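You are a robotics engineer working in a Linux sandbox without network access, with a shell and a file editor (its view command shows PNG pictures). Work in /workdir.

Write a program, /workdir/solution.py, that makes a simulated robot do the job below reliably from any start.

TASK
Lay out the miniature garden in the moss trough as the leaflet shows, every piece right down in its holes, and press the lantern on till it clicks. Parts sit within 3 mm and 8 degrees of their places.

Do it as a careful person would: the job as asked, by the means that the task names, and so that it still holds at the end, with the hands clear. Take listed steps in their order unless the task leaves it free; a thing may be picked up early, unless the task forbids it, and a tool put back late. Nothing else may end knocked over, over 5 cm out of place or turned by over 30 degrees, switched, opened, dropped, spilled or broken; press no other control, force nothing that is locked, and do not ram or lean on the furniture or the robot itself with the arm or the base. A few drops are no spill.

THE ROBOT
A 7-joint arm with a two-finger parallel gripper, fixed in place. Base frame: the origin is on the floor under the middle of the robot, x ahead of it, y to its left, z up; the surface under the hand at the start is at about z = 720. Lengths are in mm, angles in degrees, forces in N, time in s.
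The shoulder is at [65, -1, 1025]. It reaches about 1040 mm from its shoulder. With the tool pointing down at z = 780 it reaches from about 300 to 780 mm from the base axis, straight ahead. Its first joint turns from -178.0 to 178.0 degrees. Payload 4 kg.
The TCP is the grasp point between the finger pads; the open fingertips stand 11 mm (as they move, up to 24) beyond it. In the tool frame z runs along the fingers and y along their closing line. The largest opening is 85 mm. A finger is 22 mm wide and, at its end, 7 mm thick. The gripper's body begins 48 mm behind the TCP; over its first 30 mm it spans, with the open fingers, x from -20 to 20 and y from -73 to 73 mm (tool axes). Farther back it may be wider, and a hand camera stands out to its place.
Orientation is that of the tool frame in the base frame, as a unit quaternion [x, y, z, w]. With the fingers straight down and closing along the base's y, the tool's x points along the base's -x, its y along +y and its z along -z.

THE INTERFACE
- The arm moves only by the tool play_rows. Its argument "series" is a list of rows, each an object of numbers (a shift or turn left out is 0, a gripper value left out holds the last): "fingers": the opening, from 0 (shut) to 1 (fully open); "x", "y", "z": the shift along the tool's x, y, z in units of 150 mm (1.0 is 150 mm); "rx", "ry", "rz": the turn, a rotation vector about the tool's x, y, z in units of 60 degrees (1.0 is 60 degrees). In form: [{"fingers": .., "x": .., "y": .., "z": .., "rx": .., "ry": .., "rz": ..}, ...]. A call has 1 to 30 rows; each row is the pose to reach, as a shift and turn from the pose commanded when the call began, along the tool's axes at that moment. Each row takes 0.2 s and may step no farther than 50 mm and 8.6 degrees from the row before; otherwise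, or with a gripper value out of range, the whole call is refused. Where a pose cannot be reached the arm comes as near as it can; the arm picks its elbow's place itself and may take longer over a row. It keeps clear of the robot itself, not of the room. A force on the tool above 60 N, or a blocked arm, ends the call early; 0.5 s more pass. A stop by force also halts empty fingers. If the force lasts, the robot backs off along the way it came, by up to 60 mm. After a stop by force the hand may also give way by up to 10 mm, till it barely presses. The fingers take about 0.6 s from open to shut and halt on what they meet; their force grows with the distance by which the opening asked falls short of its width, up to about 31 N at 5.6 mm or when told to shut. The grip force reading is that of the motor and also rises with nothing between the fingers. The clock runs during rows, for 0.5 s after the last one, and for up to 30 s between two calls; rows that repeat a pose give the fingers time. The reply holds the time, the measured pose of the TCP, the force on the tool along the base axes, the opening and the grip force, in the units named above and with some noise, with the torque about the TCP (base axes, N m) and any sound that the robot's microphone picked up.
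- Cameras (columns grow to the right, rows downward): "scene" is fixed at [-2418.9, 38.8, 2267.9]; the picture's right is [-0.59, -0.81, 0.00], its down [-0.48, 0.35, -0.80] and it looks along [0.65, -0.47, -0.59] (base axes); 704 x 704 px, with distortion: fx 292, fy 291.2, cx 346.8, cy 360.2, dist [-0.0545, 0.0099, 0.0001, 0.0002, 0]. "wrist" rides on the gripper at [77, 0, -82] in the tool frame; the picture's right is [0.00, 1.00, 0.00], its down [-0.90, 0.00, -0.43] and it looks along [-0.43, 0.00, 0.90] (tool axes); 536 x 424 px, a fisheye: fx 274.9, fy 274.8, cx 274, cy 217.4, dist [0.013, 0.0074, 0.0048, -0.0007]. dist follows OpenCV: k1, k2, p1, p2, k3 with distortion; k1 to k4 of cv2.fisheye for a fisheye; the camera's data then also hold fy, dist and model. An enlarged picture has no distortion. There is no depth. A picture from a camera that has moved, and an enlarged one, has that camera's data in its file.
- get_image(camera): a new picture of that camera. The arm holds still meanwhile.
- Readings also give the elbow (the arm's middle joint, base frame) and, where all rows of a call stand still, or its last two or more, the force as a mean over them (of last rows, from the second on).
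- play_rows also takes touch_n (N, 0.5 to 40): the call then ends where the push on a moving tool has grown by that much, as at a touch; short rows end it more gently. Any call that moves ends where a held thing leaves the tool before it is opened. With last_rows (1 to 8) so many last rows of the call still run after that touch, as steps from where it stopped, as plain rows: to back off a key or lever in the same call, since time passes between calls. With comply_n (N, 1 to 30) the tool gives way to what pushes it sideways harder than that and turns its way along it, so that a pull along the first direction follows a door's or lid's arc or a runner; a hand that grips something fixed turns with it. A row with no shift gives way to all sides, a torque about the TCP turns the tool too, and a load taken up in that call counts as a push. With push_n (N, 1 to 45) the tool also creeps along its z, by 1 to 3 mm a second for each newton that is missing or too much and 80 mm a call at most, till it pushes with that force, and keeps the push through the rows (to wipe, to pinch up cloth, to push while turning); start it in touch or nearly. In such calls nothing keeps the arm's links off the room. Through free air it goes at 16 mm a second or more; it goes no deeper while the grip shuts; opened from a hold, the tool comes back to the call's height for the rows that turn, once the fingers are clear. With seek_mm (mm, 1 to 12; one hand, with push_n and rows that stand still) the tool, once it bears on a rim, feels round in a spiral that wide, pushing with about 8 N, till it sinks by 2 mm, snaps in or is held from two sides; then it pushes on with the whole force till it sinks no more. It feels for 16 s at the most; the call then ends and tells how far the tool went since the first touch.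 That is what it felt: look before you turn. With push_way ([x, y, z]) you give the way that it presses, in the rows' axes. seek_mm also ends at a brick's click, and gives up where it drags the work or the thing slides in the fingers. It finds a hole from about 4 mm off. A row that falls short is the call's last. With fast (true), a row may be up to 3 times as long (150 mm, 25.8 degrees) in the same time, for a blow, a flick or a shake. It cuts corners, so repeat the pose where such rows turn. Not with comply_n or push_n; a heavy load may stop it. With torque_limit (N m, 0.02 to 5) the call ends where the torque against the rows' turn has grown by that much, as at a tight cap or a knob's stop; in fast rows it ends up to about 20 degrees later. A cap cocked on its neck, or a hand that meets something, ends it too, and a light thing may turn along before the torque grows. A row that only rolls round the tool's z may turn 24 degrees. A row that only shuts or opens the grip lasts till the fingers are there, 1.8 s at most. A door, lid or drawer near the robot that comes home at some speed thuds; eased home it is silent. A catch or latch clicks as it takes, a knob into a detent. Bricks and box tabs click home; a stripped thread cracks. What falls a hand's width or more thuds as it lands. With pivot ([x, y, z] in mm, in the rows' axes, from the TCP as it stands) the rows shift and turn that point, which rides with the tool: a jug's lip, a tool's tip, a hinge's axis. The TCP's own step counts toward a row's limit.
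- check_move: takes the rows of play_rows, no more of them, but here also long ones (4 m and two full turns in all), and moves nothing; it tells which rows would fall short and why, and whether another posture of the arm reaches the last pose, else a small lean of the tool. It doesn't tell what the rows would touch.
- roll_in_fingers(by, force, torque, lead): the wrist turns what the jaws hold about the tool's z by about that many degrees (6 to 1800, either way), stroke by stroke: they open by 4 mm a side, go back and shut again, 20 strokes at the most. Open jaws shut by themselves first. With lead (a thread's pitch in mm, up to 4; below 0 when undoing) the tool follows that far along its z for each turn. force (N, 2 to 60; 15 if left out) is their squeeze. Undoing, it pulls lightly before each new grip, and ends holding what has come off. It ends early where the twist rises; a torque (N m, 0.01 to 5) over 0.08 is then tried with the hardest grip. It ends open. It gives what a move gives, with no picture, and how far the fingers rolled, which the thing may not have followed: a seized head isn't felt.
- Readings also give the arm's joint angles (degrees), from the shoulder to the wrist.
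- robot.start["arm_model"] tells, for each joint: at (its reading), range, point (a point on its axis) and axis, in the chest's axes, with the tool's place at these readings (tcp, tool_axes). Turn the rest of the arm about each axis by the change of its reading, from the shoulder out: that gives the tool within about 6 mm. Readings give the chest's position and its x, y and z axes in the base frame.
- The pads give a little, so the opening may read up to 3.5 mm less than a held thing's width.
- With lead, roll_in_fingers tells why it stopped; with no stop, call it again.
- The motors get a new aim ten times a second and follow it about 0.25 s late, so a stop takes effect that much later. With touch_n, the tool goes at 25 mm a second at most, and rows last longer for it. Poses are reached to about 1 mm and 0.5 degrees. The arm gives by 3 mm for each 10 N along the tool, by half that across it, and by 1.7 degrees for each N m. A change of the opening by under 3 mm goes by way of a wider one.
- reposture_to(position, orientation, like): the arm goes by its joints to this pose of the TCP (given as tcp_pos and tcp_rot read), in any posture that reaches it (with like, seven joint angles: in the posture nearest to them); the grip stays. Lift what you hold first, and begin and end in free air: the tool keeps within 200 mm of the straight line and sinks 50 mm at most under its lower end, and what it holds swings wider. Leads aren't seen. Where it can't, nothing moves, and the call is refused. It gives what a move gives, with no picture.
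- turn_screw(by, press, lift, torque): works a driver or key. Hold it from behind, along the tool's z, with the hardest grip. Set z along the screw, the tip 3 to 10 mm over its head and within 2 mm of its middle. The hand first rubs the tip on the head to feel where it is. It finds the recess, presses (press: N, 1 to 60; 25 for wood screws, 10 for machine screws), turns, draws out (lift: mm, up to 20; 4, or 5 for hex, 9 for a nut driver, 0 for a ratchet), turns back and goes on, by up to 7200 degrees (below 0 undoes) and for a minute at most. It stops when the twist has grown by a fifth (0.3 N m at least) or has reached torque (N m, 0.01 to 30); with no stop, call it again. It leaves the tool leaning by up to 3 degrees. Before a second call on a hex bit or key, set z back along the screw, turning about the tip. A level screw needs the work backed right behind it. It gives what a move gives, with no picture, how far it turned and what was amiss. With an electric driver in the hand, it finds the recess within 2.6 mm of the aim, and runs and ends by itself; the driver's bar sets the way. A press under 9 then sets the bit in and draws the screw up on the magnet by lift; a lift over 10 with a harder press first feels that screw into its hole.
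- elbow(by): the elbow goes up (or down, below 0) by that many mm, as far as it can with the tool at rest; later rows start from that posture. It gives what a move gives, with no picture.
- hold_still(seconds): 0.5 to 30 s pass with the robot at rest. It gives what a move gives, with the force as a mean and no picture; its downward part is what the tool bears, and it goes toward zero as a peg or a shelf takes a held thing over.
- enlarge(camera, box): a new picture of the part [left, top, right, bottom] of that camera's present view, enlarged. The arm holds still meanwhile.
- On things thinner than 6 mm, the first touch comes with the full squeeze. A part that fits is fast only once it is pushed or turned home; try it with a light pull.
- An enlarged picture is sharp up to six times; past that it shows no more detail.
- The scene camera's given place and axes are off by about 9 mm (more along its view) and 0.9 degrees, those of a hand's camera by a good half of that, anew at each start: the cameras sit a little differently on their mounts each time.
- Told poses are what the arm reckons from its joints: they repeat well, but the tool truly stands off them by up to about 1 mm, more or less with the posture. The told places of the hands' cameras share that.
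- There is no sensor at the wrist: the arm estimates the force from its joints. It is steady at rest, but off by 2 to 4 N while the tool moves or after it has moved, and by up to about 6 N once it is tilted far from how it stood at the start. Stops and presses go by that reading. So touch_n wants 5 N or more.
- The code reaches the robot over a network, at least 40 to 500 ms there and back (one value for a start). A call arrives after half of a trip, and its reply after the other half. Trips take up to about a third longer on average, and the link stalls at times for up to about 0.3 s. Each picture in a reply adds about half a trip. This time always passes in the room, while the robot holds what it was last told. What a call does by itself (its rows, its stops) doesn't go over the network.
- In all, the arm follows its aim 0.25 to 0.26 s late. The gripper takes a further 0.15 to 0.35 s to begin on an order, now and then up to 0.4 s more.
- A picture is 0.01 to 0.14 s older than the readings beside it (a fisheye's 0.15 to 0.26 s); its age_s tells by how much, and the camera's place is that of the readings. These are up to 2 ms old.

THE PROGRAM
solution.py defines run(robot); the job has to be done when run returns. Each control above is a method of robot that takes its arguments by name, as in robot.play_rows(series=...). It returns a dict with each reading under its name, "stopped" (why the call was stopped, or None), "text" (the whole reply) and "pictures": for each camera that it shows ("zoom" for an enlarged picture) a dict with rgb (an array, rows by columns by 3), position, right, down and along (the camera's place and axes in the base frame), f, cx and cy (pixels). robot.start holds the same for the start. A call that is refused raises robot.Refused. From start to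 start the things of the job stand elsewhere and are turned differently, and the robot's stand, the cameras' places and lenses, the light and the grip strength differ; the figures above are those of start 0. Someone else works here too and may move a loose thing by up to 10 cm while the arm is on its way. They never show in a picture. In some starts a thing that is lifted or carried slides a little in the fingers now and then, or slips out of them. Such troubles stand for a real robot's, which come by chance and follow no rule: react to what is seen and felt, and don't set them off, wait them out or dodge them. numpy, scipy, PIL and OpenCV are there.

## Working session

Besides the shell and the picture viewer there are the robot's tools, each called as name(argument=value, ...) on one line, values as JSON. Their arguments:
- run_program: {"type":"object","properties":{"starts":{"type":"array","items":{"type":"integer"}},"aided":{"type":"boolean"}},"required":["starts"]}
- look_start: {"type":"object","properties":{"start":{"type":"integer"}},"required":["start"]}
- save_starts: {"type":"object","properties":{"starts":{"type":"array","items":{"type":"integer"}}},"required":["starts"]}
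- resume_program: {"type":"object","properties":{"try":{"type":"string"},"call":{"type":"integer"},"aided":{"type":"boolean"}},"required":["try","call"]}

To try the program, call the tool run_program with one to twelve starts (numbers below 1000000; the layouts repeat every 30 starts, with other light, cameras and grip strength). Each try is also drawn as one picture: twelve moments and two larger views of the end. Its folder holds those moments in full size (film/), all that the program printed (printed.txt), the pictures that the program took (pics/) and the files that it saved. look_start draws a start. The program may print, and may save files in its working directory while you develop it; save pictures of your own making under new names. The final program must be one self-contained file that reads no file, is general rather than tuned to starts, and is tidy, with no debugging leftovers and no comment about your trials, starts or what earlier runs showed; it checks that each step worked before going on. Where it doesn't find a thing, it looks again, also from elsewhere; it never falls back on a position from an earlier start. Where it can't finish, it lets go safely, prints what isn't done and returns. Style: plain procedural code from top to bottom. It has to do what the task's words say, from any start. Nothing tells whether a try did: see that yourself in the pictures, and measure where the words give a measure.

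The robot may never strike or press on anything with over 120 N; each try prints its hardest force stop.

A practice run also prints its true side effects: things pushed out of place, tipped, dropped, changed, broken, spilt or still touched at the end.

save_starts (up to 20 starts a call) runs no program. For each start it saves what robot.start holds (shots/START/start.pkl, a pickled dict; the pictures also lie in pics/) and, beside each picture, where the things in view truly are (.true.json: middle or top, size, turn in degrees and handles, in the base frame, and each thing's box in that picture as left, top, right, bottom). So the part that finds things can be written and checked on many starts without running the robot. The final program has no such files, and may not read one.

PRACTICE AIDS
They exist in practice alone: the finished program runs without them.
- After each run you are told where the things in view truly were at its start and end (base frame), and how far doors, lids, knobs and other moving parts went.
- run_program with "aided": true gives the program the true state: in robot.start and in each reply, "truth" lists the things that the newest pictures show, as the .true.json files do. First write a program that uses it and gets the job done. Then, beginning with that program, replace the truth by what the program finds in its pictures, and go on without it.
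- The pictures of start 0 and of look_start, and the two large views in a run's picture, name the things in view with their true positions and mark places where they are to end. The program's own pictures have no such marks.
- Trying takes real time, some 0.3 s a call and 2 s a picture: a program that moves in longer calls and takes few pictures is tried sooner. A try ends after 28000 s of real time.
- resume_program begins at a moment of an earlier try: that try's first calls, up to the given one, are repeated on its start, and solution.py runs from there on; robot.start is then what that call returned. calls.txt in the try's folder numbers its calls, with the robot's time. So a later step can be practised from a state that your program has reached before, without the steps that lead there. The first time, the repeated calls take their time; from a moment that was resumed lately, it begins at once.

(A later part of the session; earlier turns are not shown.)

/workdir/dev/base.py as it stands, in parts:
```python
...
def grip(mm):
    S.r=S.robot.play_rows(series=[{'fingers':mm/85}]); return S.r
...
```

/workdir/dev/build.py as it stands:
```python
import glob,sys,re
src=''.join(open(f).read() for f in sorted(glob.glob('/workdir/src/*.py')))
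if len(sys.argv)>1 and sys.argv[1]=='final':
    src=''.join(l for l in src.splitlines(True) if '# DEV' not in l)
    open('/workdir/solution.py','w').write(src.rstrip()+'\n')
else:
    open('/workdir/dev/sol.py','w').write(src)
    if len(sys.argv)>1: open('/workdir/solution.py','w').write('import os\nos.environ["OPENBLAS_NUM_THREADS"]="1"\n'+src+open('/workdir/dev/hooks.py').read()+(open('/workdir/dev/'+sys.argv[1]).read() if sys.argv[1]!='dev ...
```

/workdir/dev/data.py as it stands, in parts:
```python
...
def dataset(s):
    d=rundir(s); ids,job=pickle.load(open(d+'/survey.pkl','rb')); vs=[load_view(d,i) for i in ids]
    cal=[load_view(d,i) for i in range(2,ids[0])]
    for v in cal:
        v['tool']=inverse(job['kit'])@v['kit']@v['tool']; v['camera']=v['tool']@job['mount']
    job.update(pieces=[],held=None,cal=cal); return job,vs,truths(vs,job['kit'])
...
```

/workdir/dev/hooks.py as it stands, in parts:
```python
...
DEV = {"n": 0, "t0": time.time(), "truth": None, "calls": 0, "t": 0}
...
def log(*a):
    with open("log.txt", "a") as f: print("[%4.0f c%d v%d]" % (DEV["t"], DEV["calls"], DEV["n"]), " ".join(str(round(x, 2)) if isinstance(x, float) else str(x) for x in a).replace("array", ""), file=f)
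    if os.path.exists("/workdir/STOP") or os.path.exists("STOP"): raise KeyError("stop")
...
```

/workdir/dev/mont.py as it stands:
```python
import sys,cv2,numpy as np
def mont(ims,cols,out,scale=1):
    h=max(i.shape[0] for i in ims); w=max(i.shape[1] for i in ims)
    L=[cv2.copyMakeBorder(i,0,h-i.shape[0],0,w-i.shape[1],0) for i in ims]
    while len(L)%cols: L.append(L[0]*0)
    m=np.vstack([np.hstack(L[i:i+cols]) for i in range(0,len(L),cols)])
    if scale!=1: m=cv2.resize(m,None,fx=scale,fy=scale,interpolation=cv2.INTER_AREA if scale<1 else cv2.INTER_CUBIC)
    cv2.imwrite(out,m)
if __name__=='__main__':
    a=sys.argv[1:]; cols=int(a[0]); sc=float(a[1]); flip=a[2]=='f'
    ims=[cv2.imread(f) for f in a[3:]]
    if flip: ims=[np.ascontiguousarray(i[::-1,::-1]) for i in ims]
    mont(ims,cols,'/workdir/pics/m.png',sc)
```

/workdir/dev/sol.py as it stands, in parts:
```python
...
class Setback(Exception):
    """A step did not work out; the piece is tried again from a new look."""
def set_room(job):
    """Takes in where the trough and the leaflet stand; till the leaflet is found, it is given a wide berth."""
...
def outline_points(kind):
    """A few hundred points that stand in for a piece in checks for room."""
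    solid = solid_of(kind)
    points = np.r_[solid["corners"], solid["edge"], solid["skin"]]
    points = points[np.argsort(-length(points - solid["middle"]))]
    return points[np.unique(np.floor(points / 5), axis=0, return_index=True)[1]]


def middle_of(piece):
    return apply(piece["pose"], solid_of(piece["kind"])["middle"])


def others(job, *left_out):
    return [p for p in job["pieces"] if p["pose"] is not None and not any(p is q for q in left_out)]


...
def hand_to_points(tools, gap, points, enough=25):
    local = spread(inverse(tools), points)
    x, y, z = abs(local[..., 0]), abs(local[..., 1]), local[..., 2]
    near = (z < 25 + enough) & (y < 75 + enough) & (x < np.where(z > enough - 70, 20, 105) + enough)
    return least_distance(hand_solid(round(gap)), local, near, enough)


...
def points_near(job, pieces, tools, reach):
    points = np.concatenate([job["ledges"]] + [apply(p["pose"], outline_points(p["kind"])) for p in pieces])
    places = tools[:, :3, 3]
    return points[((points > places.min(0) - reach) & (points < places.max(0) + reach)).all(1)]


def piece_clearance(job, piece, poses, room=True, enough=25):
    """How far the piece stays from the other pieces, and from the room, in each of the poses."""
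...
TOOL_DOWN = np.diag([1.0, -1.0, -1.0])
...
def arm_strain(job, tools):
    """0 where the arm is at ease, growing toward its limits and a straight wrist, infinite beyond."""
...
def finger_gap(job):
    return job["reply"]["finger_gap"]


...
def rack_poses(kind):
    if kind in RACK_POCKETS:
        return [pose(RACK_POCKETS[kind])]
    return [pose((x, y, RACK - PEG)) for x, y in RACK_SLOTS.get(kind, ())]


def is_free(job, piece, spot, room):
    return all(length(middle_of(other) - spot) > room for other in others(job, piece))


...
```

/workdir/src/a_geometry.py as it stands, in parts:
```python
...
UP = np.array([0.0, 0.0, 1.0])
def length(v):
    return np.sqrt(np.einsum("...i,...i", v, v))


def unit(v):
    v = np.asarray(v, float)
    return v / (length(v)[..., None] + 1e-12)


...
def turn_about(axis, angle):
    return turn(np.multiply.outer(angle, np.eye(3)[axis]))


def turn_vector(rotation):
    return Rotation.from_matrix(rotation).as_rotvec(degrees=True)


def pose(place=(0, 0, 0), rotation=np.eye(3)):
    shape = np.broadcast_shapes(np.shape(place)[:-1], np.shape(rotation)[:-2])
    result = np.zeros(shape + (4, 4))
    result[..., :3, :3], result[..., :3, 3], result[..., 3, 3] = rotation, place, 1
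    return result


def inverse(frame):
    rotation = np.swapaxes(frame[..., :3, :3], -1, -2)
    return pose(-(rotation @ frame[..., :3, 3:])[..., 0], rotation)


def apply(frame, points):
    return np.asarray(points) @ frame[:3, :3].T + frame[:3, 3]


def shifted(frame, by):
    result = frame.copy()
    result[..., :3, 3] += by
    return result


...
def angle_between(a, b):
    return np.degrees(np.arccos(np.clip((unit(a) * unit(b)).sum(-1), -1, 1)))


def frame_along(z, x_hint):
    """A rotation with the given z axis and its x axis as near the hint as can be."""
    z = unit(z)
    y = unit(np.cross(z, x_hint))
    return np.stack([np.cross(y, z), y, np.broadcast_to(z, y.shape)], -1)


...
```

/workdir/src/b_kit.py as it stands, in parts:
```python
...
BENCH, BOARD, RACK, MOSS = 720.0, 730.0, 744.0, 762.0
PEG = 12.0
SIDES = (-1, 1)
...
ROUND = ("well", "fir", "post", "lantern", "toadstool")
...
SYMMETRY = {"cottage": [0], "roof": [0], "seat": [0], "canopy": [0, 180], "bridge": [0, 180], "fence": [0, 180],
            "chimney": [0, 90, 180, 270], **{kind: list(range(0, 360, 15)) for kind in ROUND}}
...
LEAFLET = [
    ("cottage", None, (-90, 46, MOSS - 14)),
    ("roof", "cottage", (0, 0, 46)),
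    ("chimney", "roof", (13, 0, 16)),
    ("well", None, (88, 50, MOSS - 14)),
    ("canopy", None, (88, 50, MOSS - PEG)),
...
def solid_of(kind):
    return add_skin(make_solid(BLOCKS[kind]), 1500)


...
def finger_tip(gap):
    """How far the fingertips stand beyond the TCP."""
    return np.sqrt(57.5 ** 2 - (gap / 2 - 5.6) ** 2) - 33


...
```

```bash
cd /workdir && cat > src/g_planning.py <<'EOF'
# ---------------------------------------------------------------- choosing grips

# Ways to grip each piece: the axis along which the fingers close, the width there, the point that the pads
# have to cover (across, up), and how much less welcome that is than the best way.
GRIPS = {
    "cottage": [("x", 50.8, 0, 43, 0), ("y", 40.6, 0, 43, 0), ("x", 50.8, 0, 22, 1), ("y", 40.6, 0, 22, 1)],
    "roof": [("x", 56, 0, 20, 0), ("y", 52, 0, 13, 0.3)],
    "chimney": [("y", 10, 0, 30, 0), ("y", 10, 0, 20, 1)],
    "well": [("y", 32, 0, 27, 0), ("y", 32, 0, 14, 1)],
    "canopy": [("x", 56, 0, 59, 0), ("y", 34, 0, 57, 0.3), ("x", 55.8, 0, 40, 0.5)],
    "bridge": [("y", 24, 0, 22, 0), ("x", 56, 0, 14, 1.5), ("x", 56, -7, 14, 2), ("x", 56, 7, 14, 2)],
    "fir": [("y", 32.5, 0, 42.3, 0), ("y", 36, 0, 26.3, 0.3), ("y", 24.5, 0, 57.3, 1.5)],
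    "post": [("y", 12, 0, 42, 0), ("y", 12, 0, 33, 0)],
    "lantern": [("y", 19, 0, 20.7, 0)],
    "toadstool": [("y", 24.4, 0, 33, 0)],
    "seat": [("y", 16, 0, 23, 0), ("x", 40, 3, 24, 0), ("x", 40, 6.4, 31, 0.7), ("x", 40, -3, 22.5, 0.7)],
    "fence": [("y", 4, 0, 29.5, 0), ("x", 52, 0, 29.5, 3), ("x", 54, -2, 13.5, 3), ("x", 54, 2, 13.5, 3)],
}
GRIP = np.dtype([("tool", float, (4, 4)), ("width", float), ("cost", float)])
# Turns about its x axis in which a piece can be put down on flat ground for a new grip.
RESTING = {"cottage": (0, 90, -90), "roof": (0, 27, -27, 90, -90), "chimney": (0, 90), "well": (0, 90),
           "canopy": (75,), "bridge": (90,), "fir": (104,), "post": (93,), "lantern": (0, 84), "toadstool": (73,),
           "seat": (83, -83), "fence": (90,)}
DEPTHS = {"cottage": 14, "roof": 8, "chimney": 22, "well": 14, "lantern": 8}
SPARE_SPOTS = np.array([(x * s, y, RACK) for s in SIDES
                        for x, y in ((270, -40), (270, 5), (270, 55), (285, -80), (325, -25))])
APPROACH = 55.0
PICK_SPARE, RELEASE_SPARE = 13.0, 8.0
REGRIP_COST = 5.0


def backed(tools, by):
    return shifted(tools, -by * tools[..., :3, 2])


def grips_across(kind, point, rotations, width, cost, slack):
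    """Of the tool attitudes (piece's frame) with the pads over the point, those that grip the piece cleanly."""
    index, depth, aside = [a.ravel() for a in np.meshgrid(range(len(rotations)), [3.5, 6.5, 11], [-6.5, 0, 6.5])]
    grips = np.zeros(len(index), GRIP)
    grips["tool"] = pose(point, rotations[index]) @ pose(np.c_[aside, 0 * aside, depth - finger_tip(width)])
    grips["width"], grips["cost"] = width, cost + np.interp(depth, [3.5, 6.5, 11], [2, 0.5, 0]) + abs(aside) / 6
    grips = grips[hand_to_points(grips["tool"], width, outline_points(kind), 3) > -slack]
    for back in (0, 15, 30):
        grips = grips[hand_to_points(backed(grips["tool"], back), width + RELEASE_SPARE, outline_points(kind), 3) > 2.5]
    return grips


@lru_cache(None)
def usual_grips(kind):
    flips = turn_about(2, [0] if 180 in SYMMETRY[kind] else [0, 180])
    rotations = (flips[:, None] @ TOOL_DOWN @ turn_about(1, np.arange(-180, 180, 7.5))).reshape(-1, 3, 3)
    return np.concatenate([
        grips_across(kind, (0, across, up) if axis == "x" else (across, 0, up),
                     turn_about(2, 90 * (axis == "x")) @ rotations, width, cost, 0.7)
        for axis, width, across, up, cost in GRIPS[kind]])


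def makeshift_grips(job, piece):
    """Grips between any two points that jut out opposite each other, for getting a piece out of a tight corner."""
    solid, up = solid_of(piece["kind"]), piece["pose"][2, :3]
    points = np.float32(np.r_[solid["skin"], solid["edge"][::2]])
    a, b = points[job["random"].integers(len(points), size=(2, 30000))]
    fitting = (abs(unit(b - a) @ up) < 0.35) & (length(b - a) > 5) & (length(b - a) < 66)
    middles, ways, widths = ((a + b) / 2)[fitting], unit(b - a)[fitting], length(b - a)[fitting]
    costs = np.zeros(len(widths))
    for i, (middle, way, width) in enumerate(zip(middles, ways, widths)):
        along = (points - middle) @ way
        bulge = abs(along[length(points - middle) ** 2 - along ** 2 < 49]).max() - width / 2
        lever = length(np.cross(solid["skin"].mean(0) - middle, way))
        costs[i] = 1.5 + 2 * bulge + lever / 6 if bulge < 1 else np.inf
    found = [np.zeros(0, GRIP)]
    while len(found) < 40 and np.isfinite(costs).any():
        i = costs.argmin()
        level = frame_along(ways[i], -up)[:, [1, 2, 0]]
        rotations = (level @ turn_about(2, [0, 180])[:, None] @ turn_about(1, np.arange(-45, 46, 15.0))).reshape(-1, 3, 3)
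        found.append(grips_across(piece["kind"], middles[i], rotations, round(float(widths[i])), costs[i], 1.5))
        costs[(length(middles - middles[i]) < 7) & (abs(ways @ ways[i]) > 0.96)] = np.inf
    return np.concatenate(found)


def present_grip(job):
    return np.array([(inverse(job["hold"]), finger_gap(job), 0)], GRIP)


def lean_cost(tools):
    lean = angle_between(tools[..., :3, 2], -UP)
    return (lean / 38) ** 2 + (lean / 57) ** 8


def grip_costs(job, piece, frames, grips, spare, least=1.2):
    """For each grip, the least cost of having the hand on the piece in one of the frames, and which frame that is."""
    tools = frames[:, None] @ grips["tool"]
    lean = angle_between(tools[..., :3, 2], -UP)
    costs = np.full(lean.shape, np.inf)
    points = points_near(job, others(job, piece), frames, 230)
    offset = points - apply(frames[0], solid_of(piece["kind"])["middle"])
    points = points[offset[:, 2] > 0.3 * length(offset[:, :2]) - 60]
    for width in np.unique(grips["width"]):
        index = np.flatnonzero((grips["width"] == width) & (lean < 72))
        if not len(index):
            continue
        trial = tools.reshape(-1, 4, 4)[index]
        cost, room = 2 * arm_strain(job, trial) + lean_cost(trial), np.full(len(index), 9.0)
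        for failed in piece["failed"]:
            apart = inverse(failed) @ trial
            cost += 3 * np.exp(-length(apart[:, :3, 3]) / 30 - length(turn_vector(apart[:, :3, :3])) / 25)
        for back, lift, gap in ((0, 0, width), (0, 0, width + spare), (20, 0, width + spare), (45, 0, width + spare), (0, 18, width)):
            moved = shifted(backed(trial, back), lift * UP)
            for check in (partial(hand_to_room, job), partial(hand_to_points, points=points)):
                alive = np.isfinite(cost) & (room > least)
                room[alive] = np.minimum(room[alive], check(moved[alive], gap, enough=9))
        costs.flat[index] = np.where(room > least, cost + 3 * np.exp((1.2 - room) / 1.8), np.inf)
    return costs.min(0), frames[costs.argmin(0)]


def same_poses(kind, frame):
    """All poses that look the same; for a round piece one of them has a level y axis."""
    if kind in ROUND:
        frame = pose(frame[:3, 3], frame_along(frame[:3, 2], UP + [1e-4, 0, 0]))
    return frame @ pose(rotation=turn_about(2, SYMMETRY[kind]))


# A stop is a way to leave a piece: its poses there, how deep it is put in and how far short of the bottom that is.

def hole_stops(kind, frame, final):
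    """A piece may be let go right down in its holes or, where the fingers are in the way, partly in."""
    depth = DEPTHS.get(kind, PEG)
    frames = same_poses(kind, frame)[::2 if kind in ROUND else 1]
    shorts = [(0, 0)] if kind == "lantern" else [(0, 0), (0.3 * depth, 2), (0.55 * depth, 3.5)]
    return [dict(frames=shifted(frames, short * UP), depth=depth - short, short=short, cost=cost, final=final)
            for short, cost in shorts]


def spare_stops(job, piece):
    """Places on the racks where the piece can be put down for a new grip."""
    kind, solid, stops = piece["kind"], solid_of(piece["kind"]), []
    for home in rack_poses(kind):
        for spin in [0] if 180 in SYMMETRY[kind] else [0, 180]:
            frame = home @ pose(rotation=turn_about(2, spin))
            if piece_clearance(job, piece, np.array([shifted(frame, lift * UP) for lift in (0, 15, 30)]), room=False).min() > 4:
                stops += hole_stops(kind, frame, False)
    spots = [spot for spot in SPARE_SPOTS if is_free(job, piece, spot, solid["radius"] + 20)]
    for spot in sorted(spots, key=lambda s: abs(length(apply(job["kit"], s)[:2]) - 560) + length(s - middle_of(piece)) / 4)[:2]:
        for tilt in RESTING[kind]:
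            for rotation in turn_about(2, np.arange(0, 360, 45.0)) @ turn_about(0, tilt):
                foot = np.r_[(rotation @ solid["middle"])[:2], (solid["corners"] @ rotation[2]).min()]
                frame = pose(spot - foot, rotation)
                if piece_clearance(job, piece, frame[None], room=False)[0] > 14:
                    frames = same_poses(kind, frame)[::12 if kind in ROUND else 1]
                    stops.append(dict(frames=frames, depth=0, short=0, cost=1, final=False))
    return stops


def leave_costs(job, piece, stop, grips):
    return grip_costs(job, piece, stop["frames"], grips, RELEASE_SPARE if stop["final"] else PICK_SPARE)


def with_onward_costs(job, piece, spare, final):
    """The spare stops, their costs raised by what it takes to get from there to a final one in one or two moves."""
    grips, stops = usual_grips(piece["kind"]), final + spare
    there = np.array([leave_costs(job, piece, stop, grips)[0] for stop in stops])
    seated = np.maximum.accumulate([i * (stop["short"] == 0) for i, stop in enumerate(stops)])
    own = np.array([stop["cost"] for stop in stops])
    to_go = np.r_[np.zeros(len(final)), np.full(len(spare), np.inf)]
    for _ in range(2):
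        onward = (there + (own + to_go)[:, None]).min(0) + grips["cost"]
        to_go[len(final):] = REGRIP_COST + (there[seated] + onward).min(1)[len(final):]
    return [dict(stop, cost=cost) for stop, cost in zip(stops, own + np.minimum(to_go, 50))][len(final):]


def best_move(job, piece, stops, grips, best=None):
    """The cheapest move that takes the piece to one of the stops in one of the grips, unless the one given is."""
    best = best or {"cost": np.inf}
    if job["held"] is piece:
        pick, starts = np.zeros(1), piece["pose"][None]
    else:
        pick, starts = grip_costs(job, piece, same_poses(piece["kind"], piece["pose"]), grips, PICK_SPARE)
    for stop in sorted(stops, key=lambda stop: stop["cost"]):
        worth = np.flatnonzero(pick + grips["cost"] + stop["cost"] < best["cost"])
        if len(worth):
            leave, ends = leave_costs(job, piece, stop, grips[worth])
            total = (pick + grips["cost"])[worth] + leave + stop["cost"]
            i, k = worth[total.argmin()], total.argmin()
            if total[k] < best["cost"]:
                best = dict(stop, start=starts[i], end=ends[k], grip=grips["tool"][i], width=grips["width"][i], cost=total[k])
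                best["note"] = "tilt %.0f total %.1f pick %.1f own %.1f leave %.1f stop %.1f w %.0f lean %.0f -> %.0f %s short %.0f" % (angle_between(piece["pose"][:3, 2], UP), total[k], pick[i], grips["cost"][i], leave[k], stop["cost"], best["width"], *[angle_between((f @ best["grip"])[:3, 2], -UP) for f in (starts[i], ends[k])], "final" if stop["final"] else "%s tilt %.0f" % (ends[k][:3, 3].round(), angle_between(ends[k][:3, 2], UP)), stop["short"])  # DEV
    return best


def plan_move(job, piece):
    """Tries the plain grips from above, then all usual ones, then a stop on the racks, then makeshift grips."""
    grips, final = usual_grips(piece["kind"]), hole_stops(piece["kind"], goal_of(job, piece), True)
    move = best_move(job, piece, final[:1], grips[grips["cost"] + lean_cost(grips["tool"]) < grips["cost"].min() + 1.3])
    if move["cost"] > 3.5:
        move = best_move(job, piece, final, grips[lean_cost(grips["tool"]) < 7], move)
    if move["cost"] > REGRIP_COST + 3:
        spare = with_onward_costs(job, piece, spare_stops(job, piece), final)
        move = best_move(job, piece, spare, grips, move)
        flat = [stop for stop in spare if not stop["depth"] and stop["cost"] + 4 < move["cost"]]
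        if flat:
            before = move["cost"]  # DEV
            move = best_move(job, piece, flat, makeshift_grips(job, piece), move)
            if move["cost"] < before: move["note"] += " MAKESHIFT %.1f" % before  # DEV
    if not np.isfinite(move["cost"]):
        raise Setback("there is no room to grip it")
    log("plan", piece["kind"], move["note"])  # DEV
    return move


def goal_of(job, piece):
    return (job["trough"] if piece["host"] is None else piece["host"]["pose"]) @ pose(piece["place"])


EOF
cat > dev/pl.py <<'EOF'
from data import *
for s in [int(a) for a in sys.argv[1:] if a.isdigit()]:
    L=[]; sol.log=lambda *a:L.append(' '.join(map(str,a)))
    job,vs,TT=dataset(s); t=[t for t in TT if t['kind']=='tent'][0]; job.update(trough=np.eye(4),tent=pose(np.r_[t['c'][:2],720],turn_about(2,t['yaw'])),random=np.random.default_rng(0)); set_room(job)
    P=job['pieces']=[dict(g,failed=[],done=False) for g in pickle.load(open(f'/workdir/dev/gt/{s}.pkl','rb'))]; T0=time.process_time()
    for k,h,pl in LEAFLET:
        p=[p for p in P if p['kind']==k and not p['done']][0]; p.update(host=h and [p for p in P if p['kind']==h][0],place=pl)
        for n in range(4):
            t0=time.process_time()
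            try: m=plan_move(job,p); msg=L[-1]; c=m['cost']
            except Setback as e: msg='FAIL FAIL %s %s %s'%(k,e,p['tilt']); c=99; m=None
            if c>6 or n or 'v' in sys.argv: print(s,'  '*n,'%.1fs'%(time.process_time()-t0),msg[5:],middle_of(p)[:2].round(),flush=True)
            if m is None or m['final']: break
            p['pose']=shifted(m['end'],-m['short']*UP)
        p.update(pose=goal_of(job,p),done=True)
EOF
python3 dev/build.py; cd dev; (python3 pl.py 0 1 2 3 4 5 6 > /tmp/p1.txt 2>&1 &  python3 pl.py 7 8 9 10 11 12 > /tmp/p2.txt 2>&1; wait); cat /tmp/p1.txt /tmp/p2.txt
```

```text
Traceback (most recent call last):
  File "/workdir/dev/pl.py", line 10, in <module>
    try: m=plan_move(job,p); msg=L[-1]; c=m['cost']
           ~~~~~~~~~^^^^^^^
  File "/workdir/dev/sol.py", line 1574, in plan_move
    grips, final = usual_grips(piece["kind"]), hole_stops(piece["kind"], goal_of(job, piece), True)
                                                                         ~~~~~~~^^^^^^^^^^^^
TypeError: goal_of() takes 1 positional argument but 2 were given
Traceback (most recent call last):
  File "/workdir/dev/pl.py", line 10, in <module>
    try: m=plan_move(job,p); msg=L[-1]; c=m['cost']
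           ~~~~~~~~~^^^^^^^
  File "/workdir/dev/sol.py", line 1574, in plan_move
    grips, final = usual_grips(piece["kind"]), hole_stops(piece["kind"], goal_of(job, piece), True)
                                                                         ~~~~~~~^^^^^^^^^^^^
TypeError: goal_of() takes 1 positional argument but 2 were given
```

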